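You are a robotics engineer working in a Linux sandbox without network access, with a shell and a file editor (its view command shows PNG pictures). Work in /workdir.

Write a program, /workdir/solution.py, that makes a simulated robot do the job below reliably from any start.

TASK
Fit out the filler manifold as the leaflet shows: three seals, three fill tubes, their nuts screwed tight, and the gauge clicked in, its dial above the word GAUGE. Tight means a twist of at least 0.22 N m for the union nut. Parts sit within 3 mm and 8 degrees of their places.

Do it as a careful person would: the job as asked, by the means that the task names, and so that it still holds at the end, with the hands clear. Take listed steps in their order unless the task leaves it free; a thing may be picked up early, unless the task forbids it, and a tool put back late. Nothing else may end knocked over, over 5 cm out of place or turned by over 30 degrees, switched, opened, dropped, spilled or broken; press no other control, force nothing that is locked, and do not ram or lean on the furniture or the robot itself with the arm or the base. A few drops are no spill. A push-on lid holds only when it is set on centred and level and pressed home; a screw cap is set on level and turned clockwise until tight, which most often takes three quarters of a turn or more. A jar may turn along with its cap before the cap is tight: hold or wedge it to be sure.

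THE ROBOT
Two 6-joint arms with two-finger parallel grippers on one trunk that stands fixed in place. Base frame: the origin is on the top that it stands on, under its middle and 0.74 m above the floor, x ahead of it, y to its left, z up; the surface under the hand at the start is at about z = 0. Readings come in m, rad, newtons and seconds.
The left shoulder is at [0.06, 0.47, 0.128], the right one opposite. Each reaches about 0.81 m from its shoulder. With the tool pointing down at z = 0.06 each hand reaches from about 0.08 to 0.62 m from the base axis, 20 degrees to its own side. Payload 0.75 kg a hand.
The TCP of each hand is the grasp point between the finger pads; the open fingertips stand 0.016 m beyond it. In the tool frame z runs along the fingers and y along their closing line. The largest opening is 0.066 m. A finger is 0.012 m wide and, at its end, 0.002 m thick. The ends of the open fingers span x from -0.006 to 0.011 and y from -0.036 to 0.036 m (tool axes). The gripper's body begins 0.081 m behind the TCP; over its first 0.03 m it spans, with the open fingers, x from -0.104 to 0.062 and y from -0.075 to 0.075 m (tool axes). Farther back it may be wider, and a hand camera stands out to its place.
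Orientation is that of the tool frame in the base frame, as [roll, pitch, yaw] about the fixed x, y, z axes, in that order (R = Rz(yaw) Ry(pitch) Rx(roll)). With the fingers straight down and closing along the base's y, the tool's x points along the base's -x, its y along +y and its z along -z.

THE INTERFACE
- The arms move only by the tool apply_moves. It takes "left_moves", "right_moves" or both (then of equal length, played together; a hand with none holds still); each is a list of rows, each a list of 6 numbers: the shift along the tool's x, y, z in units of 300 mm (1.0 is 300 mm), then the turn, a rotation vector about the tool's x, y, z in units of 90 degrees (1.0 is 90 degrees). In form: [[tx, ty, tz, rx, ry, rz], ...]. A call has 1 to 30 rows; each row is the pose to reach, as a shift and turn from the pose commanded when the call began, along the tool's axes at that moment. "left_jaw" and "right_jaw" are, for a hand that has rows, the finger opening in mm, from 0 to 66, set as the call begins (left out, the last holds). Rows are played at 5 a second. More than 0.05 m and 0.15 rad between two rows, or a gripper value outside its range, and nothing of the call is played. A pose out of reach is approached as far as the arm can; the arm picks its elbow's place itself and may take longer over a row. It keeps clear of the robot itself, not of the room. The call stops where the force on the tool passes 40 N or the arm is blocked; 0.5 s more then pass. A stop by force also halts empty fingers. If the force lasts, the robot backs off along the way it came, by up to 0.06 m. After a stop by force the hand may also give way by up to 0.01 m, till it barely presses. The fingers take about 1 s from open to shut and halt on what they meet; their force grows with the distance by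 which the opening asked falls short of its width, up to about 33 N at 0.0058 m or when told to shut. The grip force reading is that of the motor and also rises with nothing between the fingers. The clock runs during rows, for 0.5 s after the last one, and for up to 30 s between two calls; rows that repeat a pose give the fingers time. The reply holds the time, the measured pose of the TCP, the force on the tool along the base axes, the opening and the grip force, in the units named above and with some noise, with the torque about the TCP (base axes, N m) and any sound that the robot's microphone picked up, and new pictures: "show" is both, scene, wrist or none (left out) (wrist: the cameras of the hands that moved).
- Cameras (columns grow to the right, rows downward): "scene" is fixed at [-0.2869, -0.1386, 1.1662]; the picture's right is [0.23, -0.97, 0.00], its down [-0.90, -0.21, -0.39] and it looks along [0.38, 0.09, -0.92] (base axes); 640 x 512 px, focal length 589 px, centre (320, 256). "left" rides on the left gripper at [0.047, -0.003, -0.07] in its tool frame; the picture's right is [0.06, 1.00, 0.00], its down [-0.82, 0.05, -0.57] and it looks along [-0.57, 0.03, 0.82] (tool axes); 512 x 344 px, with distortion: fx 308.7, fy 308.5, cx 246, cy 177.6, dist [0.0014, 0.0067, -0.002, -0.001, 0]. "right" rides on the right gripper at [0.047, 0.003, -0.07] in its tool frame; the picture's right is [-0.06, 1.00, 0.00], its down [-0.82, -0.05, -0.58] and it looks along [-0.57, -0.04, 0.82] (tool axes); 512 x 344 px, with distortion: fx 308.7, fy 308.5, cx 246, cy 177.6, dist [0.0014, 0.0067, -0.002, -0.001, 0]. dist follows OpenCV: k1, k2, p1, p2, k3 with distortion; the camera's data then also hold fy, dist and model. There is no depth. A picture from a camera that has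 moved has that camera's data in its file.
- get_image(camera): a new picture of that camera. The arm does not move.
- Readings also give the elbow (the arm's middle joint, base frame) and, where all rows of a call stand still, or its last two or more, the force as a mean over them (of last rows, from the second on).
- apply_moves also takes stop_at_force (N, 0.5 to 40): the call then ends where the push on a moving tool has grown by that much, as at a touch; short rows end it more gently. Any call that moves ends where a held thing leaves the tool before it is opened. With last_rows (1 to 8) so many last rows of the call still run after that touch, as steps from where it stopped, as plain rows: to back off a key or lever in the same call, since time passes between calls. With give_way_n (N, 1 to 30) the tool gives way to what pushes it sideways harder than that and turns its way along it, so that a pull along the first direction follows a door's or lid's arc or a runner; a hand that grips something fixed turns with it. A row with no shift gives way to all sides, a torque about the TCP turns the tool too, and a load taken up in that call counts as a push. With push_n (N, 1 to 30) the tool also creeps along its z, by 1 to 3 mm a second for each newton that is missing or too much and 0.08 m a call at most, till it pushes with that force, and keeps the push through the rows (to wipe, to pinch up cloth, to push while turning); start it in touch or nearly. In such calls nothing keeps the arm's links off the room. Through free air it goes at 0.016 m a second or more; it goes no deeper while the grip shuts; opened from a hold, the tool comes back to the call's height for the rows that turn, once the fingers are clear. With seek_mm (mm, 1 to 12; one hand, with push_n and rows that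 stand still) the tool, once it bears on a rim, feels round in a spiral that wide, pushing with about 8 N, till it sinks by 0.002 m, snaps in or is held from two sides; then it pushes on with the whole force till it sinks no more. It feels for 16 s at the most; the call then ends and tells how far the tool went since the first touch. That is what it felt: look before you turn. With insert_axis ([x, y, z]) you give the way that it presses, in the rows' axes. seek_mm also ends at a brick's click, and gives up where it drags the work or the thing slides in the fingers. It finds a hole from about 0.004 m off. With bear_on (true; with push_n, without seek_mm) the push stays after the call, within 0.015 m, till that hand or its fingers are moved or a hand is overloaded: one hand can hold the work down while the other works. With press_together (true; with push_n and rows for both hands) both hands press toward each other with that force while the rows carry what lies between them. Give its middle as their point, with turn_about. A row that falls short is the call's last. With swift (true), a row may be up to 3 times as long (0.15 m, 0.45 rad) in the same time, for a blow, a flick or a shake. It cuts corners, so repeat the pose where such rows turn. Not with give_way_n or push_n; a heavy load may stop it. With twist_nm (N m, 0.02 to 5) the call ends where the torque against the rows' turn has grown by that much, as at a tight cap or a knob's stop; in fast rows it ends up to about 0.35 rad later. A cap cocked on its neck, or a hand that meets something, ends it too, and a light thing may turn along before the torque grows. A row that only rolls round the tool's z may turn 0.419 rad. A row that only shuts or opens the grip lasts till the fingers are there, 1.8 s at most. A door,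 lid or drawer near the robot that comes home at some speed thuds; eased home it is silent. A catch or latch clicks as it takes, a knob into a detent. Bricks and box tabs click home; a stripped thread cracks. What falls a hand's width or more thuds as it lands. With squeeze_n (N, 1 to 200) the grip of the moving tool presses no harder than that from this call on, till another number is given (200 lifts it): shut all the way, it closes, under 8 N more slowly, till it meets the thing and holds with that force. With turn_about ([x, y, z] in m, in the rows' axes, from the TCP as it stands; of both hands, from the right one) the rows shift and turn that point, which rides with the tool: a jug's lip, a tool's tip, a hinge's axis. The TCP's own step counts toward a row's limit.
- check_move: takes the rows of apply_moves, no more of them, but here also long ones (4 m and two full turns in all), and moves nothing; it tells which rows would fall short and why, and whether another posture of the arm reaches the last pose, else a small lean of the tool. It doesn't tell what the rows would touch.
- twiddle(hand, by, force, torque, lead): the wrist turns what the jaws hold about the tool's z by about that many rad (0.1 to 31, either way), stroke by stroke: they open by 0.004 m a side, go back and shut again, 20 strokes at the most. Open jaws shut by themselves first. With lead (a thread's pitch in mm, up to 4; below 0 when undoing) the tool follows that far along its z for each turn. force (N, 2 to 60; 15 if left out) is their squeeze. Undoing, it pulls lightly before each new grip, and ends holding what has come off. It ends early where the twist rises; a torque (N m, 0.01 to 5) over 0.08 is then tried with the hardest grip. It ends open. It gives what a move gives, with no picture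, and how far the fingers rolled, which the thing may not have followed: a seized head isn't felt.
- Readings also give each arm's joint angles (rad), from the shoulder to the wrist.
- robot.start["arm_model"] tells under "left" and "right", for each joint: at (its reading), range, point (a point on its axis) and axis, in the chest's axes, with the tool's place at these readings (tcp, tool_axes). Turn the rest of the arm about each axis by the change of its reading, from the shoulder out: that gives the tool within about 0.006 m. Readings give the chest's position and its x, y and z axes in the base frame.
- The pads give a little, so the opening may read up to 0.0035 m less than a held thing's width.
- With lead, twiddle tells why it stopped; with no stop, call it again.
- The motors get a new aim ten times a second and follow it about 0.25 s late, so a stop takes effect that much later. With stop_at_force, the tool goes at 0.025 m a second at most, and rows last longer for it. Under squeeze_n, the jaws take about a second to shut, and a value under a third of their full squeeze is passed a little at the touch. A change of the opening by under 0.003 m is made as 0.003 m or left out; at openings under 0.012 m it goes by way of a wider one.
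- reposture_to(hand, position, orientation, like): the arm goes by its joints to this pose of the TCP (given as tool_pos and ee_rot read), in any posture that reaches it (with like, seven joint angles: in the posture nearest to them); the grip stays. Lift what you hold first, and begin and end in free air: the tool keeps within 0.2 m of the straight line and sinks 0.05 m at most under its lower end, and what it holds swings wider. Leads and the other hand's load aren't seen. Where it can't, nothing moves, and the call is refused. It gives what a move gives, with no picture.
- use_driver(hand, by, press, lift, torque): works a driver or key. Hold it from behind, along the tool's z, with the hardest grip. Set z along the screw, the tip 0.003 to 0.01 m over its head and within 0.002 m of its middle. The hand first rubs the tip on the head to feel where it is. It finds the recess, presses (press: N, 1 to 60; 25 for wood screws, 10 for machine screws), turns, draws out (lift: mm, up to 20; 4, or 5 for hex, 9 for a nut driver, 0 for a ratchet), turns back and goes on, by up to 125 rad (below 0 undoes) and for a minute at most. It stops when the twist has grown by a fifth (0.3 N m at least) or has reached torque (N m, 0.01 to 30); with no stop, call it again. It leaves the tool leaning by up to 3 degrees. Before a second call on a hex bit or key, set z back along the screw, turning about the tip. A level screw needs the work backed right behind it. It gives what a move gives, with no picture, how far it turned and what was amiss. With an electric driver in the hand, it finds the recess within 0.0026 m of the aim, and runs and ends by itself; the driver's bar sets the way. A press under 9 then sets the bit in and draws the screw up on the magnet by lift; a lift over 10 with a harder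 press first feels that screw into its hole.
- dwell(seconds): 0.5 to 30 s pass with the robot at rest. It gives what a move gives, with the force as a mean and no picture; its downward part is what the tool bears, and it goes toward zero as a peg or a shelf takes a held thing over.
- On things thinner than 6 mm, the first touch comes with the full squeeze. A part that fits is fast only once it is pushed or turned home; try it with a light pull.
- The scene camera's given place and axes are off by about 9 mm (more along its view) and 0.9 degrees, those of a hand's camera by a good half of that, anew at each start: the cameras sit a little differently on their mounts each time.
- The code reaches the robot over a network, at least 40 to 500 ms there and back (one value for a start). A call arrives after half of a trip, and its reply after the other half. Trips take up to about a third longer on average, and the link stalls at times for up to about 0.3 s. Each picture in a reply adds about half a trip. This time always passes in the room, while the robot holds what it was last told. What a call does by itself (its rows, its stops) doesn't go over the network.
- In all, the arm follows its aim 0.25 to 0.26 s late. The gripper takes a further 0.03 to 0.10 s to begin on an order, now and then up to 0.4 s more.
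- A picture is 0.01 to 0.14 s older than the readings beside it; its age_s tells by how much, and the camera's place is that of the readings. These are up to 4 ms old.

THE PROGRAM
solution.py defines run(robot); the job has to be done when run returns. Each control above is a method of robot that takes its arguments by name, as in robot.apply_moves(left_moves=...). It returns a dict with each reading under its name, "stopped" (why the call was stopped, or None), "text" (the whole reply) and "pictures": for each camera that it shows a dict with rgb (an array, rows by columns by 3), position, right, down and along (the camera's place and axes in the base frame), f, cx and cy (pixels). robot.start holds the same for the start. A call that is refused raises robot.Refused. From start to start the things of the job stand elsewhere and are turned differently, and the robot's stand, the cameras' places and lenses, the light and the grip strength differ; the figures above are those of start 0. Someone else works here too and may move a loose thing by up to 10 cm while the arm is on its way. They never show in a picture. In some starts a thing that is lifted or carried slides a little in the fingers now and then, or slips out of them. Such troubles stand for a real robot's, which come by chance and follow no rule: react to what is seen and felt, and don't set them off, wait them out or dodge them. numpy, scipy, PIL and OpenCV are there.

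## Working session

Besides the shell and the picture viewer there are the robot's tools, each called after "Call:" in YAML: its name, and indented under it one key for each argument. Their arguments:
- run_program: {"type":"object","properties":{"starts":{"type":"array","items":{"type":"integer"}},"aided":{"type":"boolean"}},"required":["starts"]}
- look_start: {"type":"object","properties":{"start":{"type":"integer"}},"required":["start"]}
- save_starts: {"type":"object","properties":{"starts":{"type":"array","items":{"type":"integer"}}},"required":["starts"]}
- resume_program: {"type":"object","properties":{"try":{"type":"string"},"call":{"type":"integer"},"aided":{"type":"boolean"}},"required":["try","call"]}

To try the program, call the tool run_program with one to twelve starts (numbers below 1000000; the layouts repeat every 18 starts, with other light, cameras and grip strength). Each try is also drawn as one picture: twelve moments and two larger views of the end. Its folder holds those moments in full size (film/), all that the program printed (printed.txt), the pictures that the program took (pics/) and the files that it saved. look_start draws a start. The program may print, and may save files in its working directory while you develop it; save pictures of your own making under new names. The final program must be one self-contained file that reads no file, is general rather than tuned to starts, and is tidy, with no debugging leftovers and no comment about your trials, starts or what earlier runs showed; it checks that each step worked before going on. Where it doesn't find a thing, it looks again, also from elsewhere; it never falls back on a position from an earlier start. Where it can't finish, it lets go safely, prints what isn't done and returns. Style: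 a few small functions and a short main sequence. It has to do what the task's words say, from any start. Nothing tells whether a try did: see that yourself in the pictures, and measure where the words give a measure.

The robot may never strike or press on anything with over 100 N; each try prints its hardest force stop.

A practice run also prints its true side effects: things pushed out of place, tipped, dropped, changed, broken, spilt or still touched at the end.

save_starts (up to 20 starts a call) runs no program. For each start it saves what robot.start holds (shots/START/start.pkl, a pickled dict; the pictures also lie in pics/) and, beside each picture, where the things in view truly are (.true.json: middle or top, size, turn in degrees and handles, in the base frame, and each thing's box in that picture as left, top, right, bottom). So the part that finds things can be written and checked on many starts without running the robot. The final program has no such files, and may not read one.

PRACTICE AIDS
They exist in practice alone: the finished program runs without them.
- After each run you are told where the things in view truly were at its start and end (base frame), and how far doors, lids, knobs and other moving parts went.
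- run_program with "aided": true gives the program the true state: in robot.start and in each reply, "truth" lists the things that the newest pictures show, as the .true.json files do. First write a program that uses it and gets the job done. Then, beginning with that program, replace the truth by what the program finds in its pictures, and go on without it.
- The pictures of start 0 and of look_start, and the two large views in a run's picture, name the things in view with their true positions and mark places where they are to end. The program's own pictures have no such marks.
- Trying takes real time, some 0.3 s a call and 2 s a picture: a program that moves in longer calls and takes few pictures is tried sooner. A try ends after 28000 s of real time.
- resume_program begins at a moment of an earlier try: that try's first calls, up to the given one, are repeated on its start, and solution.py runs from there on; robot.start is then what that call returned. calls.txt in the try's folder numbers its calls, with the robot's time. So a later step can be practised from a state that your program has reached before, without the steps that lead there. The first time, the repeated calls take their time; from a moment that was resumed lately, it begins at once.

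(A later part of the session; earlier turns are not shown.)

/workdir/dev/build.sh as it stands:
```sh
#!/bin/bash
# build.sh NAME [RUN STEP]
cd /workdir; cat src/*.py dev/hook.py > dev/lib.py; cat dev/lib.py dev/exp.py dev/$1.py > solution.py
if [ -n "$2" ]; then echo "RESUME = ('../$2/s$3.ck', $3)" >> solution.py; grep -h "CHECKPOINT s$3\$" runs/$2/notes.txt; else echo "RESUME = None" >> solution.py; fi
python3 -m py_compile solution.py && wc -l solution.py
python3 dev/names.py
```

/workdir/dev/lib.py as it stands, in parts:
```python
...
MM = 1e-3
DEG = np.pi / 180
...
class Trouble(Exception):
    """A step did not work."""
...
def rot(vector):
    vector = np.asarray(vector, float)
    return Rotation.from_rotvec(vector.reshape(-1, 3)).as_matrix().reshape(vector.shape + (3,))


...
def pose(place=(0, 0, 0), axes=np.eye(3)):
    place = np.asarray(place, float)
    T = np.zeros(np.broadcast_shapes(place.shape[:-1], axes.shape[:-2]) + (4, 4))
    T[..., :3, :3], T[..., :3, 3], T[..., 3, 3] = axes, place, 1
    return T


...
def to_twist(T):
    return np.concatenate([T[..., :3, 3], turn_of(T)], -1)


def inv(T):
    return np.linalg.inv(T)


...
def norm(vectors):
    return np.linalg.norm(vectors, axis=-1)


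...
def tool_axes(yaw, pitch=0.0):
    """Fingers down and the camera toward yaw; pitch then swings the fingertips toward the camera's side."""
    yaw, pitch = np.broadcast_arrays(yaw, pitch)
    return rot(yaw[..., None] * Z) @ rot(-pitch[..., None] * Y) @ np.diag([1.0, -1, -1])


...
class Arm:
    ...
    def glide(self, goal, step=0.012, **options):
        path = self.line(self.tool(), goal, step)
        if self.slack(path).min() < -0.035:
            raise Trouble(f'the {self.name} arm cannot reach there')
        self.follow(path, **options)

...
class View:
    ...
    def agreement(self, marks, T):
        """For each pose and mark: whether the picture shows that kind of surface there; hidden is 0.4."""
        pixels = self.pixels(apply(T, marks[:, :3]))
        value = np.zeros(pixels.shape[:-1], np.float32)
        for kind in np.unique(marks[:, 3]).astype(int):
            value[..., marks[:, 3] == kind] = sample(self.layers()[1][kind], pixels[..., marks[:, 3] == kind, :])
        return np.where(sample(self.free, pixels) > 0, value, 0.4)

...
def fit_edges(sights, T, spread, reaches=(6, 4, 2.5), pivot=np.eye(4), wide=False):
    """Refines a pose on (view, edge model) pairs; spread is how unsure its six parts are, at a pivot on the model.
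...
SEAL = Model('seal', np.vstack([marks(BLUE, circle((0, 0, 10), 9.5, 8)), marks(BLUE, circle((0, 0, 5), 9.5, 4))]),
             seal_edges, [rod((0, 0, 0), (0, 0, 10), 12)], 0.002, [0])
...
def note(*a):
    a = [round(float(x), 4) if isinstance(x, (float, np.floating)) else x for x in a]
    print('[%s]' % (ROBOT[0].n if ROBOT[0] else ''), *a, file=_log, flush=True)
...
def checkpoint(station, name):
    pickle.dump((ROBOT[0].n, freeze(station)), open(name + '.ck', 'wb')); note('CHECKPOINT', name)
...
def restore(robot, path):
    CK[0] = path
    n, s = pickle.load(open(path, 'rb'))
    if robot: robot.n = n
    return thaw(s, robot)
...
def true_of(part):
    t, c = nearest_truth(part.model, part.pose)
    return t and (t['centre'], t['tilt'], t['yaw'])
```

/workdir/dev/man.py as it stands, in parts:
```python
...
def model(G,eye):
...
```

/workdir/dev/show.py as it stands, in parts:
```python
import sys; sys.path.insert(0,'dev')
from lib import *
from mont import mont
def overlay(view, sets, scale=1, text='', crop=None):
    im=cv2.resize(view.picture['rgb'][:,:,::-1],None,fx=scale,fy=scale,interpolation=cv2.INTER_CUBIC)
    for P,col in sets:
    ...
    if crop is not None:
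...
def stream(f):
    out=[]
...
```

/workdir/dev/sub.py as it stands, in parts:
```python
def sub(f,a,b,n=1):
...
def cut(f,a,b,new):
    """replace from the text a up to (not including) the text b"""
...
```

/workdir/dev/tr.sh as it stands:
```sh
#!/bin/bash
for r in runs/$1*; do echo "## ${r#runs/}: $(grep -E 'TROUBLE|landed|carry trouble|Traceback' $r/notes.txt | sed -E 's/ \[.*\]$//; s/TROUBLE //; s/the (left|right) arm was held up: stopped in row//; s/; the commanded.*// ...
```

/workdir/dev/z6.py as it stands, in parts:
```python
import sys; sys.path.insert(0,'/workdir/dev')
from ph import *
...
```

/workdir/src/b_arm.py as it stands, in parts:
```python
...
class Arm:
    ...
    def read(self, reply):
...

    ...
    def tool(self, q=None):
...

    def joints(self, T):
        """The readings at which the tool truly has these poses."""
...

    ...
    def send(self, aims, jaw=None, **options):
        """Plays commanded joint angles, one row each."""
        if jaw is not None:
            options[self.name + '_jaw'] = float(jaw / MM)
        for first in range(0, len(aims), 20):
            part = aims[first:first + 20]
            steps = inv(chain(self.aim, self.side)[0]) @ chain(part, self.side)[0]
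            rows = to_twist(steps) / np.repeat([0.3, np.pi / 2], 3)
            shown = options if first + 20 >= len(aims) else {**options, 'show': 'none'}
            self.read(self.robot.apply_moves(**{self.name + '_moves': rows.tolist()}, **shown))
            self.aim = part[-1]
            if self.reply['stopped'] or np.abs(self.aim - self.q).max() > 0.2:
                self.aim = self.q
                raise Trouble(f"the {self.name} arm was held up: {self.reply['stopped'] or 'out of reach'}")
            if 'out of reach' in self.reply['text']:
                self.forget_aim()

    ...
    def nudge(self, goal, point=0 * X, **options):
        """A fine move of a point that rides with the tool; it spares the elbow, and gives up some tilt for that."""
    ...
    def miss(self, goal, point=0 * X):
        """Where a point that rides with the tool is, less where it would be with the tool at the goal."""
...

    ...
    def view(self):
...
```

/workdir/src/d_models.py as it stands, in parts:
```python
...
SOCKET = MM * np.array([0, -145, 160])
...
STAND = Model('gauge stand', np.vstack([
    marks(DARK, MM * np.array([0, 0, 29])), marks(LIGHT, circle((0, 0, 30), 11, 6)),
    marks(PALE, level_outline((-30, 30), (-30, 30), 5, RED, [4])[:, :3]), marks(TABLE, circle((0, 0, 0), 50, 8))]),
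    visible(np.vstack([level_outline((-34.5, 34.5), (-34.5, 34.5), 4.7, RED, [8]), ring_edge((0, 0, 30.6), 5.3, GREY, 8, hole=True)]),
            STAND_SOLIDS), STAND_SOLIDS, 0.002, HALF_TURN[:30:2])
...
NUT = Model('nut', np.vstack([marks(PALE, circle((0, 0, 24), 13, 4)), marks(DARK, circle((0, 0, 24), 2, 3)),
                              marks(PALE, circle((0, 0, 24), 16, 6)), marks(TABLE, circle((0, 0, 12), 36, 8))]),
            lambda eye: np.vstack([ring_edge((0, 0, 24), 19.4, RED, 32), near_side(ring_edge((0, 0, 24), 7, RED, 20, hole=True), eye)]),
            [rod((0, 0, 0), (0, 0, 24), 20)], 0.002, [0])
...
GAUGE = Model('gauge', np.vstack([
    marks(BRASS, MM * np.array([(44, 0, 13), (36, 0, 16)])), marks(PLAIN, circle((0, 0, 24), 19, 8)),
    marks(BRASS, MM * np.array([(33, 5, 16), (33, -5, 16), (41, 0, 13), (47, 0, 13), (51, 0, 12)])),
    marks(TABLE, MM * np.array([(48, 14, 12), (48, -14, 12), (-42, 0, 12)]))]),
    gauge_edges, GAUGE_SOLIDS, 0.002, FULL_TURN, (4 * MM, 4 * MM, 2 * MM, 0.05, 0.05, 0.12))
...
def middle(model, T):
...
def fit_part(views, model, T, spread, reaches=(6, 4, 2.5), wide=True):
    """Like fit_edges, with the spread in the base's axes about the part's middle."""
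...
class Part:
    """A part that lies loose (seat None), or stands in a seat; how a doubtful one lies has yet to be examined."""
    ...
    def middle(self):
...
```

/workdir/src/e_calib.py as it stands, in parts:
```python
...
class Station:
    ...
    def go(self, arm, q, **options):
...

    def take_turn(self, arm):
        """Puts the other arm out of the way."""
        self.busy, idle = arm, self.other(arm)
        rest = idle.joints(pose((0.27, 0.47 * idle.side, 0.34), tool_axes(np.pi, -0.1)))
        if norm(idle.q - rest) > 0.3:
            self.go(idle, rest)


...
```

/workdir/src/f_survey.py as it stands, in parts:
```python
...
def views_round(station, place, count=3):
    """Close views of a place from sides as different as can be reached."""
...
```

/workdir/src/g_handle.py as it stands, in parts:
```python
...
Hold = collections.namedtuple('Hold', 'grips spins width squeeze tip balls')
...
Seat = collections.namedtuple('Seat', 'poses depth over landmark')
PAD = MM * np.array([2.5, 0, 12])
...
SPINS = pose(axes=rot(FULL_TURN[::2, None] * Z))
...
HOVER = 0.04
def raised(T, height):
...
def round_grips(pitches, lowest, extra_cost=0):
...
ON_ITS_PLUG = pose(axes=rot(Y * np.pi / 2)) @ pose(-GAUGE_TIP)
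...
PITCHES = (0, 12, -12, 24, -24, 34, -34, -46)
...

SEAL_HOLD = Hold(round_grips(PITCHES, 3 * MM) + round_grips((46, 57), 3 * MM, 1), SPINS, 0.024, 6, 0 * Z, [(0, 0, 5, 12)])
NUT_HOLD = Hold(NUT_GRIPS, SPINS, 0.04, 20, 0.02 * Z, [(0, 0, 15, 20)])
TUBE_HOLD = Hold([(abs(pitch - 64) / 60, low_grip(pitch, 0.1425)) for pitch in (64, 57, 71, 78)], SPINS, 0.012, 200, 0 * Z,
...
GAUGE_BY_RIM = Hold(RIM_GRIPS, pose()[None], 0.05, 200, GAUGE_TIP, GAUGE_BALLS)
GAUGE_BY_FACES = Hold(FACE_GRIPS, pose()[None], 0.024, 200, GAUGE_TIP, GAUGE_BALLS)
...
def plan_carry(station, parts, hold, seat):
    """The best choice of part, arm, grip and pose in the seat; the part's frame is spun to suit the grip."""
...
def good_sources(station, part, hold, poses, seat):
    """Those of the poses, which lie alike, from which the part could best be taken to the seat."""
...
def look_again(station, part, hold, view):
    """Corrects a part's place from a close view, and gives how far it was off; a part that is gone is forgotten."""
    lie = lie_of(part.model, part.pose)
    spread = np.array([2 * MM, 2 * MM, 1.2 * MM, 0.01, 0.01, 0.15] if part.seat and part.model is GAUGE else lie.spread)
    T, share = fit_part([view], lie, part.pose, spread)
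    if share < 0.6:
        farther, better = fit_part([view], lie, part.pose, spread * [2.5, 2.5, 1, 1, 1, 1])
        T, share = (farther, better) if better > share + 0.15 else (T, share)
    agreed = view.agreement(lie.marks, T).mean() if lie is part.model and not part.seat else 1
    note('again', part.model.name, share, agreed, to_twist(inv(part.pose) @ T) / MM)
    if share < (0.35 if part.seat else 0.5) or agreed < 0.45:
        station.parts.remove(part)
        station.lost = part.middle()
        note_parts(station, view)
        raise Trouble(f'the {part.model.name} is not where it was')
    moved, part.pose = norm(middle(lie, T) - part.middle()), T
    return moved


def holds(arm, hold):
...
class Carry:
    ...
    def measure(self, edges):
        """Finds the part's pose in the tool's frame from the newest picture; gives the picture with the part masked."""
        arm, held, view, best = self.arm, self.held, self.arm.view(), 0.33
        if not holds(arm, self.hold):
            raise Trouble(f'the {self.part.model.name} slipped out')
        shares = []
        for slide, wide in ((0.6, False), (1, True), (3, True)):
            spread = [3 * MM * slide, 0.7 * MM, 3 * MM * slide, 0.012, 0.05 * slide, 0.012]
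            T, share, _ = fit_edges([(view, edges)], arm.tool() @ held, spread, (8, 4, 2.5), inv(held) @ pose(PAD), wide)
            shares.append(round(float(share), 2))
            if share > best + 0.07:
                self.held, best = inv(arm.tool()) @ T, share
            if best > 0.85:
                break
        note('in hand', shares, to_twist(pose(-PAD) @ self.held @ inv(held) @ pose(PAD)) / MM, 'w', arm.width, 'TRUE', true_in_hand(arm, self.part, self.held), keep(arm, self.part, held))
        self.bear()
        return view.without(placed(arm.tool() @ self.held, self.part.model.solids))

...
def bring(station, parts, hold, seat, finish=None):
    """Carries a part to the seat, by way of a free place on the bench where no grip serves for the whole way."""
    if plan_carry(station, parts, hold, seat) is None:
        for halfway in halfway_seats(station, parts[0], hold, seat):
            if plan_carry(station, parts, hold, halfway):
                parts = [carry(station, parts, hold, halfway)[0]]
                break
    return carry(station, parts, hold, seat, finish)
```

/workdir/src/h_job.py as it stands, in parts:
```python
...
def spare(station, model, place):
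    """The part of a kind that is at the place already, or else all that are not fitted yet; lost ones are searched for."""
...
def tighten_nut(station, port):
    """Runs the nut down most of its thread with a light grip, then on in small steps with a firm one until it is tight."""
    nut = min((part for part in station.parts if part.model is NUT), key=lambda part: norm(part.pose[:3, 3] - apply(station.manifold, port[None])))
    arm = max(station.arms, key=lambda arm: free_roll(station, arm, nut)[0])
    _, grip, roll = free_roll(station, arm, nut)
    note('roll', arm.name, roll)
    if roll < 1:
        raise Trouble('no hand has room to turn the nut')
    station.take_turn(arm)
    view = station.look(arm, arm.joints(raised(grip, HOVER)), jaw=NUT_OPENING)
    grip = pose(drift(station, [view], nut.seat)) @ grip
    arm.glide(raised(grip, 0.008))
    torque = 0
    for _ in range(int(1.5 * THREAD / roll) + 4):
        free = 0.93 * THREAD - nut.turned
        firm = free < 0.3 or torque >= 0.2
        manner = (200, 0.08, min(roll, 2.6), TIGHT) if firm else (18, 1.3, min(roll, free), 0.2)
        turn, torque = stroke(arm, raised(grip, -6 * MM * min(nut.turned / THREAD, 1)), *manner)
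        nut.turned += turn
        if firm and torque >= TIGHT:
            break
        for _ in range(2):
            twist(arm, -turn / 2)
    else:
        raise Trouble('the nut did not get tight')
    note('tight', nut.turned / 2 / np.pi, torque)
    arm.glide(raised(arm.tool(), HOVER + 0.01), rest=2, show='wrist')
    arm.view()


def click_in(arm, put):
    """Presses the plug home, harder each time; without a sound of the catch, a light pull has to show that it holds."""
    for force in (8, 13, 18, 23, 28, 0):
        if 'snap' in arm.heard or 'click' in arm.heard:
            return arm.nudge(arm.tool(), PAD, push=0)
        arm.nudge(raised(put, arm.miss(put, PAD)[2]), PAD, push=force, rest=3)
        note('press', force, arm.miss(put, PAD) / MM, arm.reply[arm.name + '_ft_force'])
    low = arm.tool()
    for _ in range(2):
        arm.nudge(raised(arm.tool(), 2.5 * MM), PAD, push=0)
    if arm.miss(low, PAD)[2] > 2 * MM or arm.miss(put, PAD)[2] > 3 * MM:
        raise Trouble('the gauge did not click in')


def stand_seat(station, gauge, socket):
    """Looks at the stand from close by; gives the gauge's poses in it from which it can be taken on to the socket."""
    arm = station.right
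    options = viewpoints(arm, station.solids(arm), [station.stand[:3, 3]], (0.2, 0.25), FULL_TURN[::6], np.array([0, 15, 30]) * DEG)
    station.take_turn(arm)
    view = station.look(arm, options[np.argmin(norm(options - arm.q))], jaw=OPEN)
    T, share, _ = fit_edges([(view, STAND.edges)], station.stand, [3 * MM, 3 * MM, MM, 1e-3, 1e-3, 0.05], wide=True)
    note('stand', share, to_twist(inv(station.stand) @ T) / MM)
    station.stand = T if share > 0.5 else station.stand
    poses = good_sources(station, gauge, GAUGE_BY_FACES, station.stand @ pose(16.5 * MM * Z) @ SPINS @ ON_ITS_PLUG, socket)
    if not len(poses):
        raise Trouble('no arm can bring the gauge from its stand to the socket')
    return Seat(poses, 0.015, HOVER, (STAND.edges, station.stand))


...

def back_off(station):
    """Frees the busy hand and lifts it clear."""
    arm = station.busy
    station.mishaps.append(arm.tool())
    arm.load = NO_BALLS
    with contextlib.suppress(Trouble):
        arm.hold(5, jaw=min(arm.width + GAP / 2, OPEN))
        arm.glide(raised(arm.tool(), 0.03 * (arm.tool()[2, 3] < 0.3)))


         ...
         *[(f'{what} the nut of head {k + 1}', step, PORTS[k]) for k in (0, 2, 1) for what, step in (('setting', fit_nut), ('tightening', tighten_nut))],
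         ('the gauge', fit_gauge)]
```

```bash
cd /workdir && python3 - <<'E'
import sys; sys.path.insert(0,'/workdir/dev')
from sub import *
sub('g_handle.py','''    T, share = fit_part([view], lie, part.pose, spread)
    if share < 0.6:
        farther, better = fit_part([view], lie, part.pose, spread * [2.5, 2.5, 1, 1, 1, 1])
        T, share = (farther, better) if better > share + 0.15 else (T, share)
    agreed = view.agreement(lie.marks, T).mean() if lie is part.model and not part.seat else 1
    note('again', part.model.name, share, agreed, to_twist(inv(part.pose) @ T) / MM)
    if share < (0.35 if part.seat else 0.5) or agreed < 0.45:
''','''    T, share = fit_part([view], lie, part.pose, np.minimum(spread, [1, 1, 1, 0.003, 0.003, 1]))
    for looser in (spread, spread * [2.5, 2.5, 1, 1, 1, 1]):
        if share < 0.75:
            other, better = fit_part([view], lie, part.pose, looser)
            T, share = (other, better) if better > share + 0.14 else (T, share)
    plain = lie is part.model and not part.seat
    note('again', part.model.name, share, view.agreement(lie.marks, T).mean() if plain else 1, to_twist(inv(part.pose) @ T) / MM)
    if share < (0.5 if plain else 0.35) or plain and view.agreement(lie.marks, T).mean() < 0.45:
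''')
sub('g_handle.py','''            if share > best + 0.07:
''','''            if share > best + 0.07 and norm(middle(self.part.model, T) - middle(self.part.model, arm.tool() @ held)) < 0.013:
''')
sub('g_handle.py','''SEAL_HOLD = Hold(round_grips(PITCHES, 3 * MM) + round_grips((46, 57), 3 * MM, 1), SPINS, 0.024, 6, 0 * Z, [(0, 0, 5, 12)])''',
'''SEAL_HOLD = Hold(round_grips(PITCHES, 3 * MM) + round_grips((46, 57), 3 * MM, 1),
                 np.vstack([SPINS, pose(0.01 * Z, rot(np.pi * X)) @ SPINS]), 0.024, 6, 0 * Z, [(0, 0, 5, 12)])''')
sub('b_arm.py','''            self.read(self.robot.apply_moves(**{self.name + '_moves': rows.tolist()}, **shown))
''','''            try:
                self.read(self.robot.apply_moves(**{self.name + '_moves': rows.tolist()}, **shown))
            except self.robot.Refused as refusal:
                raise Trouble(f'a move of the {self.name} arm was refused: {refusal}') from None
''')
sub('e_calib.py','''        """Puts the other arm out of the way."""
        self.busy, idle = arm, self.other(arm)
        rest = idle.joints(pose((0.27, 0.47 * idle.side, 0.34), tool_axes(np.pi, -0.1)))
        if norm(idle.q - rest) > 0.3:
            self.go(idle, rest)
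''','''        """Puts the other arm out of the way."""
        self.busy = arm
        self.park(self.other(arm))
''')
sub('e_calib.py','''    def take_turn(self, arm):''','''    def park(self, arm):
        rest = arm.joints(pose((0.27, 0.47 * arm.side, 0.34), tool_axes(np.pi, -0.1)))
        if norm(arm.q - rest) > 0.3:
            self.go(arm, rest)

    def take_turn(self, arm):''')
cut('h_job.py','def click_in(arm, put):','def stand_seat(','''def clicked(arm):
    return 'snap' in arm.heard or 'click' in arm.heard


def click_in(arm, put):
    """Presses the plug home, harder each time; without a sound of the catch, a light pull has to show that it holds."""
    for force in (8, 13, 18, 23, 28):
        if not clicked(arm):
            with contextlib.suppress(Trouble):
                arm.nudge(raised(put, arm.miss(put, PAD)[2]), PAD, push=force, rest=3)
            note('press', force, arm.miss(put, PAD) / MM, arm.reply[arm.name + '_ft_force'])
    arm.nudge(arm.tool(), PAD, push=0)
    if clicked(arm):
        return
    low = arm.tool()
    for _ in range(2):
        arm.nudge(raised(arm.tool(), 2.5 * MM), PAD, push=0)
    if arm.miss(low, PAD)[2] > 2 * MM or arm.miss(put, PAD)[2] > 3 * MM:
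        raise Trouble('the gauge did not click in')


''')
E
cat dev/sub.py; grep -n "def click_in" -A3 src/h_job.py; grep -c "def stand_seat" src/h_job.py; grep -h "press\|heard\|snap" runs/035_start5[457]/notes.txt | tail -20 | cut -c1-200
```

```text
def sub(f,a,b,n=1):
    s=open('/workdir/src/'+f).read(); assert s.count(a)>=1,(f,a); assert n!=1 or s.count(a)==1,(f,a,s.count(a)); open('/workdir/src/'+f,'w').write(s.replace(a,b))
def cut(f,a,b,new):
    """replace from the text a up to (not including) the text b"""
    s=open('/workdir/src/'+f).read(); assert s.count(a)==1,(f,a,s.count(a)); i=s.index(a); j=len(s) if b is None else s.index(b,i+1); open('/workdir/src/'+f,'w').write(s[:i]+new+s[j:])
133:def click_in(arm, put):
134-    """Presses the plug home, harder each time; without a sound of the catch, a light pull has to show that it holds."""
135-    for force in (8, 13, 18, 23, 28):
136-        if not clicked(arm):
1
[997] press 8 [0.14  0.14  1.859] [3.0, 6.6, 8.0]
[998] press 13 [0.035 0.246 1.665] [2.9, 5.5, 15.6]
[999] apply_moves TEXT ['heard: snap'] None
[999] press 18 [0.323 0.123 0.53 ] [-0.4, 4.3, 12.2]
[846] press 8 [-0.102  0.368  2.261] [3.6, 4.4, 9.8]
[847] press 13 [-0.228 -0.365  2.249] [1.1, 3.4, 10.3]
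[848] apply_moves TEXT ['heard: snap'] None
[848] press 18 [-0.176 -0.479  0.815] [3.8, 4.9, 23.3]
[878] press 8 [-0.122 -0.011  2.054] [2.3, 4.2, 6.6]
[879] press 13 [ 0.022 -0.356  1.88 ] [1.2, 0.3, 13.1]
[880] apply_moves TEXT ['heard: snap'] None
[880] press 18 [-0.327 -0.699  0.615] [2.3, 5.8, 21.5]
```

```bash
cd /workdir && python3 - <<'E'
import sys; sys.path.insert(0,'/workdir/dev')
from sub import *
cut('h_job.py','def click_in(arm, put):','def back_off(','''def click_in(arm, put):
    """Presses the plug home, harder each time; without a sound of the catch, a light pull has to show that it holds."""
    try:
        for force in (8, 13, 18, 23, 28):
            if not clicked(arm):
                arm.nudge(raised(put, arm.miss(put, PAD)[2]), PAD, push=force, rest=3)
                note('press', force, arm.miss(put, PAD) / MM, arm.reply[arm.name + '_ft_force'])
        arm.nudge(arm.tool(), PAD, push=0)
    except Trouble:
        if not clicked(arm):
            raise
    if not clicked(arm):
        low = arm.tool()
        for _ in range(2):
            arm.nudge(raised(arm.tool(), 2.5 * MM), PAD, push=0)
        if arm.miss(low, PAD)[2] > 2 * MM or arm.miss(put, PAD)[2] > 3 * MM:
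            raise Trouble('the gauge did not click in')


def socket_seat(station):
    return Seat((station.manifold @ pose(SOCKET - 0.0135 * Z) @ ON_ITS_PLUG)[None], 0.0135, HOVER, (manifold_edges, station.manifold))


def stand_seat(station, gauge):
    """Looks at the stand from close by; gives the gauge's poses in it from which it can be taken on to the socket."""
    for view in views_round(station, station.stand[:3, 3], 1):
        T, share, _ = fit_edges([(view, STAND.edges)], station.stand, [3 * MM, 3 * MM, MM, 1e-3, 1e-3, 0.05], wide=True)
        note('stand', share, to_twist(inv(station.stand) @ T) / MM)
        station.stand = T if share > 0.5 else station.stand
    poses = station.stand @ pose(16.5 * MM * Z) @ SPINS @ ON_ITS_PLUG
    return Seat(good_sources(station, gauge, GAUGE_BY_FACES, poses, socket_seat(station)), 0.015, HOVER, (STAND.edges, station.stand))


def fit_gauge(station):
    """Clicks the gauge in with its dial to the front; where the arm can, it first stands it up to take it from above."""
    gauge, socket = spare(station, GAUGE, SOCKET)[0], socket_seat(station)
    hold = GAUGE_BY_RIM if abs(gauge.pose[2, 2]) > 0.7 else GAUGE_BY_FACES
    direct = plan_carry(station, [gauge], hold, socket)
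    if hold is GAUGE_BY_RIM or not direct:
        stand = stand_seat(station, gauge)
        if len(stand.poses) and (not direct or plan_carry(station, [gauge], hold, stand)):
            bring(station, [gauge], hold, stand)
            hold = GAUGE_BY_FACES
            checkpoint(station, 'stood')
    station.left.heard = station.right.heard = ''
    bring(station, [gauge], hold, socket, click_in)
    gauge.fitted = True


def check_gauge(station):
    goal = socket_seat(station).poses[0]
    T, share = fit_part(views_round(station, goal[:3, 3], 2), GAUGE, goal, [2 * MM] * 3 + [0.03, 0.03, 0.1])
    off = to_twist(inv(goal) @ T)
    note('gauge check', share, off / MM, true_of(Part(GAUGE, goal)))
    if share < 0.4 or norm(off[:3]) > 3 * MM or norm(off[3:]) > 8 * DEG:
        raise Trouble('the gauge is not seen in its place')


''')
sub('h_job.py',"""         ('the gauge', fit_gauge)]""","""         ('the gauge', fit_gauge), ('checking the gauge', check_gauge)]""")
sub('h_job.py','''    arm.glide(raised(arm.tool(), HOVER + 0.01), rest=2, show='wrist')
    arm.view()
''','''    arm.glide(raised(arm.tool(), HOVER + 0.01), rest=2, show='wrist')
    low = raised(nut.pose, -6 * MM)
    T, share = fit_part([arm.view()], NUT, low, [0.7 * MM, 0.7 * MM, 3 * MM, 1e-4, 1e-4, 1e-4])
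    note('nut down?', share, to_twist(inv(low) @ T) / MM, true_of(nut))
''')
sub('g_handle.py','''    """Carries a part to the seat, by way of a free place on the bench where no grip serves for the whole way."""''','''    """Carries a part to the seat, by way of a free place on the bench where no grip serves for the whole way."""''')
E
grep -n "def views_round" -A3 src/f_survey.py; dev/build.sh full; grep -h "\] stand " runs/03[25]_*/notes.txt | cut -c1-100
```

```text
51:def views_round(station, place, count=3):
52-    """Close views of a place from sides as different as can be reached."""
53-    choices = [(arm, viewpoints(arm, station.solids(arm, other_arm=False), [place], (0.19, 0.25), FULL_TURN[::4], DEG * np.array([-10, 10, 30, 50]), 0.015))
54-               for arm in station.arms]
1880 solution.py
[541] stand 1.0 [-0.281 -0.498 -2.035  0.077  0.096 -4.769]
[526] stand 1.0 [-0.017 -0.155 -1.18   0.082  0.034  4.867]
[559] stand 1.0 [ 0.303 -0.208 -1.315  0.099  0.085 -1.019]
[524] stand 0.875 [ 2.197  0.256 -1.475 -0.016 -0.043 41.547]
[541] stand 1.0 [-0.693 -0.789 -0.829  0.086  0.037  1.706]
[560] stand 1.0 [-0.037  0.216 -1.764  0.044  0.13  -1.701]
[536] stand 1.0 [-0.249  0.308 -1.016  0.101  0.018 -1.952]
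[530] stand 1.0 [-0.246  0.291 -0.851  0.124 -0.044 -2.153]
[533] stand 1.0 [-0.107  0.264 -0.467  0.192 -0.056  1.431]
[536] stand 1.0 [ 0.361 -0.208 -0.478  0.091 -0.036 -1.672]
[539] stand 1.0 [-0.27  -0.152  0.136  0.125 -0.022  3.012]
[542] stand 1.0 [ 0.422  0.177 -0.262  0.096 -0.028 -0.791]
[545] stand 1.0 [-0.486 -0.009 -0.193  0.147 -0.015  2.417]
[520] stand 1.0 [ 0.169 -0.144 -1.384  0.043 -0.016  0.067]
[552] stand 1.0 [-0.169 -0.035 -1.176  0.063 -0.002 -2.961]
[555] stand 1.0 [ 0.099  0.053 -0.503  0.02  -0.033  2.485]
[558] stand 1.0 [-0.086 -0.58  -0.482 -0.003 -0.052 -2.861]
[561] stand 1.0 [-0.258  0.525 -0.113  0.04  -0.036  0.713]
[564] stand 1.0 [ 0.009  0.064  0.056  0.019 -0.004  1.012]
[567] stand 1.0 [ 0.726 -0.093  0.18   0.025  0.036  0.616]
[561] stand 1.0 [ 0.23   0.215 -1.202  0.057  0.031 -4.9  ]
[135] stand 1.0 [-0.668  0.81  -1.957  0.043  0.083 -3.947]
[920] stand 1.0 [ 0.499 -0.355 -0.962  0.076  0.147  0.669]
[146] stand 1.0 [-0.23   0.177 -1.372  0.104  0.093 -7.722]
[761] stand 1.0 [ 0.096 -0.124 -0.528  0.045  0.101 -0.989]
[786] stand 1.0 [ 0.25  -0.105 -0.22   0.031 -0.143  1.305]
[134] stand 0.825 [ 0.172 -0.021 -1.072 -0.012 -0.077 -1.634]
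[838] stand 0.875 [ 0.058 -0.21  -0.167 -0.06  -0.134  2.254]
[121] stand 0.95 [ 0.035  0.237 -1.518  0.05  -0.02  -2.936]
[720] stand 0.925 [-0.203  0.405 -0.546  0.192  0.039 -1.322]
[728] stand 0.925 [-0.226  0.64  -0.324  0.108  0.11   0.929]
[736] stand 0.925 [-0.136  0.231 -0.273  0.107  0.101 -1.509]
[744] stand 0.925 [ 0.363  0.061 -0.201  0.104  0.054  0.373]
[752] stand 0.925 [ 0.07  -0.098 -0.332  0.065  0.106  1.644]
[760] stand 0.95 [ 0.199  0.01   0.076  0.185 -0.034  0.268]
[768] stand 0.95 [-0.269 -0.454  0.041  0.123  0.078 -1.183]
[776] stand 0.95 [ 0.229 -0.02   0.155  0.158 -0.016 -1.819]
```

```bash
cd /workdir && sed -i 's/for view in views_round(station, station.stand\[:3, 3\], 1):/for view in views_round(station, station.stand[:3, 3] + 0.025 * Z, 1):/' src/h_job.py && dev/build.sh full && python3 - <<'E'
import sys; sys.path.insert(0,'dev')
from show import *
import lib
st=restore(None,'runs/035_start63/s13.ck')
for a in st.arms: a.width=.066
st.look=lambda arm,q,**k: print('look',arm.name,q) 
st.take_turn=lambda arm:None
views_round(st,st.stand[:3,3]+.025*Z,1)
views_round(st,socket_seat(st).poses[0][:3,3],2)
g=[p for p in st.parts if p.model is GAUGE]
print(plan_carry(st,g,GAUGE_BY_RIM,socket_seat(st)) is not None)
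s=[p for p in st.parts if p.model is SEAL and not p.fitted]
print([(p.middle(),p.pose[:3,2]) for p in s])
st=restore(None,'runs/035_start63/s1.ck')
E
```

```text
1880 solution.py
look right [ 0.322 -0.703  2.366  0.142  1.564 -2.061]
look right [ 1.574 -0.242  1.604  0.027  1.595 -0.1  ]
look right [ 1.739  0.288  0.947 -0.128  2.024  2.456]
[] plan gauge -0.2235 right pitch 17.1288 [1.907 0.169 2.132 0.381 0.684 2.001] [ 1.071  0.297  1.736  1.062  1.844 -2.113]
True
[(array([-0.065,  0.169,  0.013]), array([ 0.973,  0.233, -0.006]))]
```

Call:
run_program:
  starts: [63,66,67,68,69,70,71,75,77,78,79,82]
  aided: true

```text
start 63: the program ran to its end; ended at 1073 s after 560 calls; force stops 0; side effects: none; picture: runs/036_start63/film.png
truly, at the start (base frame, m): tube seal middle [0.156, 0.101, 0.005], turned -96.0 degrees; fill tube middle [-0.015, 0.31, 0.089], turned -90.0 degrees; tube seal middle [0.174, 0.224, 0.005], turned -129.0 degrees; fill tube middle [0.05, 0.31, 0.089], turned -90.0 degrees; tube seal middle [0.165, 0.039, 0.005], turned -141.0 degrees; fill tube middle [0.115, 0.31, 0.089], turned -90.0 degrees; union nut middle [0.027, -0.25, 0.012], turned 36.0 degrees; union nut middle [0.175, -0.092, 0.012], turned 123.0 degrees; union nut middle [0.123, -0.239, 0.012], turned -104.0 degrees; pressure gauge middle [-0.124, -0.131, 0.012], turned 72.0 degrees; leaflet middle [0.346, -0.319, 0.133], turned -87.0 degrees
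truly, at the end (base frame, m): fill tube middle [0.06, 0.115, 0.105], turned -51.0 degrees; fill tube middle [0.06, 0.039, 0.105], turned -81.0 degrees; fill tube middle [0.06, -0.034, 0.105], turned -102.0 degrees; union nut middle [0.06, 0.04, 0.155], turned 3.0 degrees; union nut middle [0.06, 0.115, 0.155], turned 89.0 degrees; union nut middle [0.06, -0.035, 0.155], turned -113.0 degrees; pressure gauge middle [0.06, -0.105, 0.186], turned -89.0 degrees; leaflet middle [0.346, -0.319, 0.133], turned -87.0 degrees

start 66: the program ran to its end; ended at 1098 s after 631 calls; force stops 0; side effects: none; picture: runs/036_start66/film.png
truly, at the start (base frame, m): tube seal middle [0.378, -0.026, 0.005], turned 30.0 degrees; fill tube middle [0.135, 0.26, 0.089], turned -90.0 degrees; tube seal middle [0.313, -0.094, 0.005], turned -101.0 degrees; fill tube middle [0.2, 0.26, 0.089], turned -90.0 degrees; tube seal middle [0.393, -0.124, 0.005], turned -141.0 degrees; fill tube middle [0.265, 0.26, 0.089], turned -90.0 degrees; union nut middle [0.268, 0.174, 0.012], turned 148.0 degrees; union nut middle [0.188, -0.299, 0.012], turned 11.0 degrees; union nut middle [0.108, -0.039, 0.012], turned -173.0 degrees; pressure gauge middle [0.299, -0.156, 0.012], turned 79.0 degrees; leaflet middle [0.464, -0.424, 0.133], turned -90.0 degrees
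truly, at the end (base frame, m): fill tube middle [0.21, 0.065, 0.105], turned -116.0 degrees; fill tube middle [0.21, -0.01, 0.105], turned -70.0 degrees; fill tube middle [0.21, -0.085, 0.105], turned -83.0 degrees; union nut middle [0.21, 0.065, 0.155], turned 98.0 degrees; union nut middle [0.21, -0.085, 0.155], turned 18.0 degrees; union nut middle [0.21, -0.01, 0.155], turned 170.0 degrees; pressure gauge middle [0.21, -0.155, 0.186], turned -90.0 degrees; leaflet middle [0.464, -0.424, 0.133], turned -90.0 degrees

start 67: the program ran to its end; ended at 1202 s after 592 calls; force stops 0; side effects: none; picture: runs/036_start67/film.png
truly, at the start (base frame, m): tube seal middle [0.286, 0.394, 0.005], turned 172.0 degrees; fill tube middle [0.135, 0.31, 0.089], turned -90.0 degrees; tube seal middle [0.348, 0.197, 0.005], turned 156.0 degrees; fill tube middle [0.2, 0.31, 0.089], turned -90.0 degrees; tube seal middle [0.109, -0.006, 0.005], turned -16.0 degrees; fill tube middle [0.265, 0.31, 0.089], turned -90.0 degrees; union nut middle [0.341, -0.155, 0.012], turned -68.0 degrees; union nut middle [0.202, -0.429, 0.012], turned -103.0 degrees; union nut middle [0.361, -0.01, 0.012], turned -89.0 degrees; pressure gauge middle [0.309, -0.068, 0.012], turned 65.0 degrees; leaflet middle [0.511, -0.327, 0.133], turned -91.0 degrees
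truly, at the end (base frame, m): fill tube middle [0.21, 0.039, 0.105], turned -92.0 degrees; fill tube middle [0.211, 0.115, 0.105], turned -84.0 degrees; fill tube middle [0.21, -0.035, 0.105], turned -109.0 degrees; union nut middle [0.21, -0.035, 0.155], turned -62.0 degrees; union nut middle [0.21, 0.04, 0.155], turned 158.0 degrees; union nut middle [0.21, 0.115, 0.155], turned -119.0 degrees; pressure gauge middle [0.21, -0.105, 0.186], turned -89.0 degrees; leaflet middle [0.511, -0.327, 0.133], turned -91.0 degrees

start 68: the program ran to its end; ended at 1044 s after 581 calls; force stops 0; side effects: none; picture: runs/036_start68/film.png
truly, at the start (base frame, m): tube seal middle [0.012, -0.175, 0.005], turned 16.0 degrees; fill tube middle [0.135, 0.26, 0.089], turned -90.0 degrees; tube seal middle [0.275, 0.176, 0.005], turned -74.0 degrees; fill tube middle [0.2, 0.26, 0.089], turned -90.0 degrees; tube seal middle [0.129, -0.349, 0.005], turned 120.0 degrees; fill tube middle [0.265, 0.26, 0.089], turned -90.0 degrees; union nut middle [0.201, -0.301, 0.012], turned -86.0 degrees; union nut middle [0.13, -0.211, 0.012], turned -7.0 degrees; union nut middle [0.106, -0.1, 0.012], turned -145.0 degrees; pressure gauge middle [0.287, -0.219, 0.012], turned -2.0 degrees; leaflet middle [0.457, -0.382, 0.133], turned -86.0 degrees
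truly, at the end (base frame, m): fill tube middle [0.21, -0.085, 0.105], turned -123.0 degrees; fill tube middle [0.21, 0.065, 0.105], turned -112.0 degrees; fill tube middle [0.21, -0.01, 0.105], turned -92.0 degrees; union nut middle [0.21, -0.01, 0.155], turned -78.0 degrees; union nut middle [0.21, -0.085, 0.155], turned -28.0 degrees; union nut middle [0.21, 0.065, 0.155], turned -139.0 degrees; pressure gauge middle [0.21, -0.155, 0.186], turned -88.0 degrees; leaflet middle [0.457, -0.382, 0.133], turned -86.0 degrees

start 69: the program ran to its end; ended at 1250 s after 615 calls; force stops 0; side effects: none; picture: runs/036_start69/film.png
truly, at the start (base frame, m): tube seal middle [0.042, -0.153, 0.005], turned 31.0 degrees; fill tube middle [0.135, 0.26, 0.089], turned -90.0 degrees; tube seal middle [0.128, -0.091, 0.005], turned 67.0 degrees; fill tube middle [0.2, 0.26, 0.089], turned -90.0 degrees; tube seal middle [0.065, -0.297, 0.005], turned -118.0 degrees; fill tube middle [0.265, 0.26, 0.089], turned -90.0 degrees; union nut middle [0.204, -0.315, 0.012], turned -164.0 degrees; union nut middle [0.187, -0.248, 0.012], turned 168.0 degrees; union nut middle [0.422, -0.01, 0.012], turned -64.0 degrees; pressure gauge middle [0.219, -0.449, 0.012], turned -37.0 degrees; leaflet middle [0.481, -0.416, 0.133], turned -83.0 degrees
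truly, at the end (base frame, m): fill tube middle [0.21, -0.085, 0.105], turned -123.0 degrees; fill tube middle [0.21, 0.065, 0.105], turned -123.0 degrees; fill tube middle [0.21, -0.01, 0.105], turned -94.0 degrees; union nut middle [0.21, -0.085, 0.155], turned -157.0 degrees; union nut middle [0.21, -0.01, 0.155], turned 161.0 degrees; union nut middle [0.21, 0.065, 0.155], turned -89.0 degrees; pressure gauge middle [0.21, -0.155, 0.186], turned -90.0 degrees; leaflet middle [0.481, -0.416, 0.133], turned -83.0 degrees

start 70: the program ran to its end; ended at 1207 s after 597 calls; force stops 0; side effects: none; picture: runs/036_start70/film.png
truly, at the start (base frame, m): tube seal middle [0.404, 0.215, 0.005], turned -71.0 degrees; fill tube middle [0.135, 0.31, 0.089], turned -90.0 degrees; tube seal middle [0.117, 0.185, 0.005], turned 85.0 degrees; fill tube middle [0.2, 0.31, 0.089], turned -90.0 degrees; tube seal middle [0.325, 0.079, 0.005], turned -1.0 degrees; fill tube middle [0.265, 0.31, 0.089], turned -90.0 degrees; union nut middle [0.094, 0.028, 0.012], turned 108.0 degrees; union nut middle [0.365, -0.083, 0.012], turned 41.0 degrees; union nut middle [0.242, -0.219, 0.012], turned 38.0 degrees; pressure gauge middle [0.348, -0.217, 0.012], turned 8.0 degrees; leaflet middle [0.511, -0.357, 0.133], turned -90.0 degrees
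truly, at the end (base frame, m): fill tube middle [0.209, 0.115, 0.105], turned -102.0 degrees; fill tube middle [0.21, 0.039, 0.105], turned -92.0 degrees; fill tube middle [0.21, -0.035, 0.105], turned -112.0 degrees; union nut middle [0.21, 0.04, 0.155], turned 116.0 degrees; union nut middle [0.21, 0.115, 0.155], turned 19.0 degrees; union nut middle [0.21, -0.035, 0.155], turned 44.0 degrees; pressure gauge middle [0.21, -0.105, 0.186], turned -90.0 degrees; leaflet middle [0.511, -0.357, 0.133], turned -90.0 degrees

start 71: the program ran to its end; ended at 1122 s after 564 calls; force stops 0; side effects: none; picture: runs/036_start71/film.png
truly, at the start (base frame, m): tube seal middle [0.063, 0.111, 0.005], turned 160.0 degrees; fill tube middle [0.135, 0.26, 0.089], turned -90.0 degrees; tube seal middle [0.37, -0.003, 0.005], turned -80.0 degrees; fill tube middle [0.2, 0.26, 0.089], turned -90.0 degrees; tube seal middle [0.351, 0.042, 0.005], turned -3.0 degrees; fill tube middle [0.265, 0.26, 0.089], turned -90.0 degrees; union nut middle [0.18, -0.349, 0.012], turned -82.0 degrees; union nut middle [0.093, -0.123, 0.012], turned 1.0 degrees; union nut middle [0.313, -0.097, 0.012], turned 0.0 degrees; pressure gauge middle [0.307, -0.325, 0.012], turned 57.0 degrees; leaflet middle [0.5, -0.35, 0.133], turned -92.0 degrees
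truly, at the end (base frame, m): tube seal middle [0.21, -0.01, 0.153], turned 180.0 degrees; fill tube middle [0.21, -0.085, 0.105], turned -123.0 degrees; fill tube middle [0.21, -0.01, 0.105], turned -133.0 degrees; fill tube middle [0.21, 0.065, 0.105], turned -109.0 degrees; union nut middle [0.21, -0.01, 0.155], turned -7.0 degrees; union nut middle [0.21, 0.065, 0.155], turned 7.0 degrees; union nut middle [0.21, -0.085, 0.155], turned -4.0 degrees; pressure gauge middle [0.21, -0.155, 0.186], turned -90.0 degrees; leaflet middle [0.5, -0.35, 0.133], turned -92.0 degrees

start 75: the program ran to its end; ended at 1228 s after 584 calls; force stops 0; side effects: none; picture: runs/036_start75/film.png
truly, at the start (base frame, m): tube seal middle [0.107, -0.157, 0.005], turned 21.0 degrees; fill tube middle [0.135, 0.21, 0.089], turned -90.0 degrees; tube seal middle [0.345, -0.229, 0.005], turned -107.0 degrees; fill tube middle [0.2, 0.21, 0.089], turned -90.0 degrees; tube seal middle [0.316, -0.184, 0.005], turned -174.0 degrees; fill tube middle [0.265, 0.21, 0.089], turned -90.0 degrees; union nut middle [0.097, -0.326, 0.012], turned 42.0 degrees; union nut middle [0.23, -0.323, 0.012], turned -173.0 degrees; union nut middle [0.024, -0.185, 0.012], turned -65.0 degrees; pressure gauge middle [0.307, -0.47, 0.018], turned 96.0 degrees; leaflet middle [0.499, -0.355, 0.133], turned -88.0 degrees
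truly, at the end (base frame, m): fill tube middle [0.21, -0.135, 0.105], turned -142.0 degrees; fill tube middle [0.21, -0.06, 0.105], turned -131.0 degrees; fill tube middle [0.21, 0.014, 0.105], turned -112.0 degrees; union nut middle [0.21, -0.06, 0.155], turned -112.0 degrees; union nut middle [0.21, -0.135, 0.155], turned -156.0 degrees; union nut middle [0.21, 0.015, 0.155], turned -108.0 degrees; pressure gauge middle [0.21, -0.205, 0.186], turned -89.0 degrees; leaflet middle [0.499, -0.355, 0.133], turned -88.0 degrees

start 77: the program ran to its end; ended at 1190 s after 655 calls; force stops 0; side effects: none; picture: runs/036_start77/film.png
truly, at the start (base frame, m): tube seal middle [0.174, 0.348, 0.005], turned -164.0 degrees; fill tube middle [0.085, 0.21, 0.089], turned -90.0 degrees; tube seal middle [0.28, 0.066, 0.005], turned 155.0 degrees; fill tube middle [0.15, 0.21, 0.089], turned -90.0 degrees; tube seal middle [0.141, -0.354, 0.005], turned 21.0 degrees; fill tube middle [0.215, 0.21, 0.089], turned -90.0 degrees; union nut middle [0.234, -0.298, 0.012], turned -96.0 degrees; union nut middle [-0.039, -0.264, 0.012], turned -86.0 degrees; union nut middle [0.351, -0.114, 0.012], turned 110.0 degrees; pressure gauge middle [0.037, -0.254, 0.012], turned -176.0 degrees; leaflet middle [0.423, -0.48, 0.133], turned -88.0 degrees
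truly, at the end (base frame, m): fill tube middle [0.16, -0.136, 0.105], turned -133.0 degrees; fill tube middle [0.16, -0.06, 0.105], turned -127.0 degrees; tube seal middle [0.16, -0.06, 0.153], turned -36.0 degrees; fill tube middle [0.16, 0.015, 0.105], turned -91.0 degrees; union nut middle [0.16, -0.135, 0.155], turned -81.0 degrees; union nut middle [0.16, -0.06, 0.155], turned -141.0 degrees; union nut middle [0.16, 0.015, 0.155], turned 126.0 degrees; pressure gauge middle [0.16, -0.205, 0.186], turned -89.0 degrees; leaflet middle [0.423, -0.48, 0.133], turned -88.0 degrees

start 78: the program ran to its end; ended at 1165 s after 616 calls; force stops 0; side effects: none; picture: runs/036_start78/film.png
truly, at the start (base frame, m): tube seal middle [0.225, 0.19, 0.005], turned 20.0 degrees; fill tube middle [0.135, 0.26, 0.089], turned -90.0 degrees; tube seal middle [0.093, -0.041, 0.005], turned 106.0 degrees; fill tube middle [0.2, 0.26, 0.089], turned -90.0 degrees; tube seal middle [0.1, -0.223, 0.005], turned -170.0 degrees; fill tube middle [0.265, 0.26, 0.089], turned -90.0 degrees; union nut middle [0.081, -0.141, 0.012], turned 62.0 degrees; union nut middle [0.327, 0.054, 0.012], turned 61.0 degrees; union nut middle [0.33, -0.3, 0.012], turned -10.0 degrees; pressure gauge middle [0.285, -0.208, 0.015], turned -58.0 degrees; leaflet middle [0.508, -0.386, 0.133], turned -88.0 degrees
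truly, at the end (base frame, m): tube seal middle [0.21, -0.01, 0.153], turned -42.0 degrees; fill tube middle [0.21, -0.085, 0.105], turned -143.0 degrees; fill tube middle [0.21, -0.011, 0.105], turned -139.0 degrees; fill tube middle [0.21, 0.065, 0.105], turned -109.0 degrees; union nut middle [0.21, -0.085, 0.155], turned 31.0 degrees; union nut middle [0.21, 0.065, 0.155], turned 34.0 degrees; union nut middle [0.21, -0.01, 0.155], turned 16.0 degrees; pressure gauge middle [0.21, -0.155, 0.186], turned -89.0 degrees; leaflet middle [0.508, -0.386, 0.133], turned -88.0 degrees

start 79: the program ran to its end; ended at 1078 s after 573 calls; force stops 0; side effects: none; picture: runs/036_start79/film.png
truly, at the start (base frame, m): tube seal middle [0.385, 0.088, 0.005], turned 171.0 degrees; fill tube middle [0.135, 0.26, 0.089], turned -90.0 degrees; tube seal middle [0.104, -0.196, 0.005], turned 41.0 degrees; fill tube middle [0.2, 0.26, 0.089], turned -90.0 degrees; tube seal middle [0.37, 0.036, 0.005], turned 127.0 degrees; fill tube middle [0.265, 0.26, 0.089], turned -90.0 degrees; union nut middle [0.083, -0.134, 0.012], turned 59.0 degrees; union nut middle [0.339, -0.131, 0.012], turned -138.0 degrees; union nut middle [0.025, -0.265, 0.012], turned -154.0 degrees; pressure gauge middle [0.338, -0.318, 0.012], turned -121.0 degrees; leaflet middle [0.511, -0.382, 0.133], turned -86.0 degrees
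truly, at the end (base frame, m): fill tube middle [0.21, -0.085, 0.105], turned -143.0 degrees; fill tube middle [0.21, -0.01, 0.105], turned -132.0 degrees; fill tube middle [0.21, 0.064, 0.105], turned -121.0 degrees; union nut middle [0.21, -0.085, 0.155], turned 25.0 degrees; union nut middle [0.21, 0.065, 0.155], turned -132.0 degrees; union nut middle [0.21, -0.01, 0.155], turned 162.0 degrees; pressure gauge middle [0.21, -0.155, 0.186], turned -90.0 degrees; leaflet middle [0.511, -0.382, 0.133], turned -86.0 degrees

start 82: the program ran to its end; ended at 1273 s after 636 calls; force stops 0; side effects: none; picture: runs/036_start82/film.png
truly, at the start (base frame, m): tube seal middle [0.362, -0.129, 0.005], turned 23.0 degrees; fill tube middle [0.135, 0.26, 0.089], turned -90.0 degrees; tube seal middle [0.167, -0.254, 0.005], turned -2.0 degrees; fill tube middle [0.2, 0.26, 0.089], turned -90.0 degrees; tube seal middle [0.351, -0.075, 0.005], turned 74.0 degrees; fill tube middle [0.265, 0.26, 0.089], turned -90.0 degrees; union nut middle [0.311, 0.095, 0.012], turned -83.0 degrees; union nut middle [0.257, -0.291, 0.012], turned -41.0 degrees; union nut middle [0.044, -0.238, 0.012], turned 175.0 degrees; pressure gauge middle [0.352, -0.243, 0.012], turned -58.0 degrees; leaflet middle [0.51, -0.39, 0.133], turned -92.0 degrees
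truly, at the end (base frame, m): fill tube middle [0.21, -0.01, 0.105], turned -113.0 degrees; tube seal middle [0.21, -0.01, 0.153], turned 8.0 degrees; fill tube middle [0.21, 0.065, 0.105], turned -87.0 degrees; fill tube middle [0.21, -0.086, 0.105], turned -82.0 degrees; union nut middle [0.21, 0.065, 0.155], turned -138.0 degrees; union nut middle [0.21, -0.085, 0.155], turned -25.0 degrees; union nut middle [0.21, -0.01, 0.155], turned 126.0 degrees; pressure gauge middle [0.21, -0.155, 0.186], turned -90.0 degrees; leaflet middle [0.51, -0.39, 0.133], turned -92.0 degrees
```

```bash
cd /workdir && dev/tr.sh 036 | cut -c1-170 | head -70; cat runs/036_*/printed.txt | head; grep -h "gauge check" runs/036_*/notes.txt | cut -c1-150; grep -h "nut down" runs/036_*/notes.txt | awk '{gsub(/\[ +/,"["); printf "%s:%s ", $4,$7}'
```

```text
## 036_start63: [52] fit_seal the seal is not where it was;
## 036_start66: [436] RIM;[563] fit_gauge  8 (right hand): the held thing left the tool;
## 036_start67: 
## 036_start68: [556] RIM;
## 036_start69: [534] fit_gauge the gauge is not where it was;[540] fit_gauge the gauge is not where it was;
## 036_start70: [80] fit_seal the seal is not where it was;
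## 036_start71: 
## 036_start75: 
## 036_start77: [87] fit_seal the seal did not sit in its recess;[98] fit_seal the fingers missed the seal;[266] RIM;
## 036_start78: [85] fit_seal the seal is not where it was;
## 036_start79: [51] fit_seal the seal is not where it was;
## 036_start82: [67] fit_seal the seal did not sit in its recess;[76] fit_seal the fingers missed the seal;[115] fit_seal the seal did not sit in its recess;[573] fit_gau
[558] gauge check 0.717 [ -0.257  -0.24   -0.053  -7.851 -29.745 -49.176] ([0.06, -0.105, 0.186], 0, -89.0)
[629] gauge check 0.7678 [ -0.282   0.438  -0.236   5.468 -23.994  71.625] ([0.21, -0.155, 0.186], 0, -90.0)
[591] gauge check 0.713 [ -0.312  -0.033  -0.287  -3.132 -32.036   8.978] ([0.21, -0.105, 0.186], 0, -89.0)
[580] gauge check 0.7352 [ -0.436  -0.317  -0.051 -21.13  -24.768 -54.771] ([0.21, -0.155, 0.186], 0, -88.0)
[613] gauge check 0.7488 [ -0.525   0.102  -0.226  -7.194 -20.177  66.444] ([0.21, -0.155, 0.186], 0, -90.0)
[596] gauge check 0.7536 [ -0.293   0.113  -0.278   8.729  -3.526 -45.017] ([0.21, -0.105, 0.186], 0, -90.0)
[562] gauge check 0.7905 [ -0.688  -0.102  -0.055  -7.592 -20.224  77.996] ([0.21, -0.155, 0.186], 0, -90.0)
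[582] gauge check 0.7204 [ -0.691  -0.041   0.014  -7.254 -19.922  76.907] ([0.21, -0.205, 0.186], 0, -89.0)
[654] gauge check 0.8224 [ -0.904  -0.152  -0.172  -8.162 -18.51   -8.819] ([0.16, -0.205, 0.186], 0, -89.0)
[615] gauge check 0.8069 [ -0.052  -0.21   -0.165 -12.687  -7.386  32.256] ([0.21, -0.155, 0.186], 0, -89.0)
[572] gauge check 0.7116 [ -0.186  -0.164  -0.238   2.096 -31.671 -53.132] ([0.21, -0.155, 0.186], 0, -90.0)
[634] gauge check 0.7056 [ -0.657  -0.003  -0.566  -3.471 -21.438 -60.552] ([0.21, -0.155, 0.186], 0, -90.0)
0.6829:1.373 0.7805:1.356 0.6585:1.769 0.5854:1.252 0.7317:1.22 0.561:1.043 0.6098:1.081 0.6341:2.106 0.6341:0.849 0.6341:2.078 0.6341:2.429 0.5122:2.024 0.6585:1.313 0.6341:1.751 0.6585:1.18 0.7073:1.716 0.6098:0.923 0.6585:1.475 0.6341:1.128 0.6098:2.027 0.5854:1.652 0.6098:1.394 0.7073:0.935 0.6098:0.768 0.561:1.203 0.5366:2.825 0.6341:2.31 0.5854:2.335 0.5854:1.497 0.625:1.568 0.561:1.264 0.7317:2.528 0.6341:1.37 0.6341:1.273 0.6098:2.415 0.575:2.15 
```

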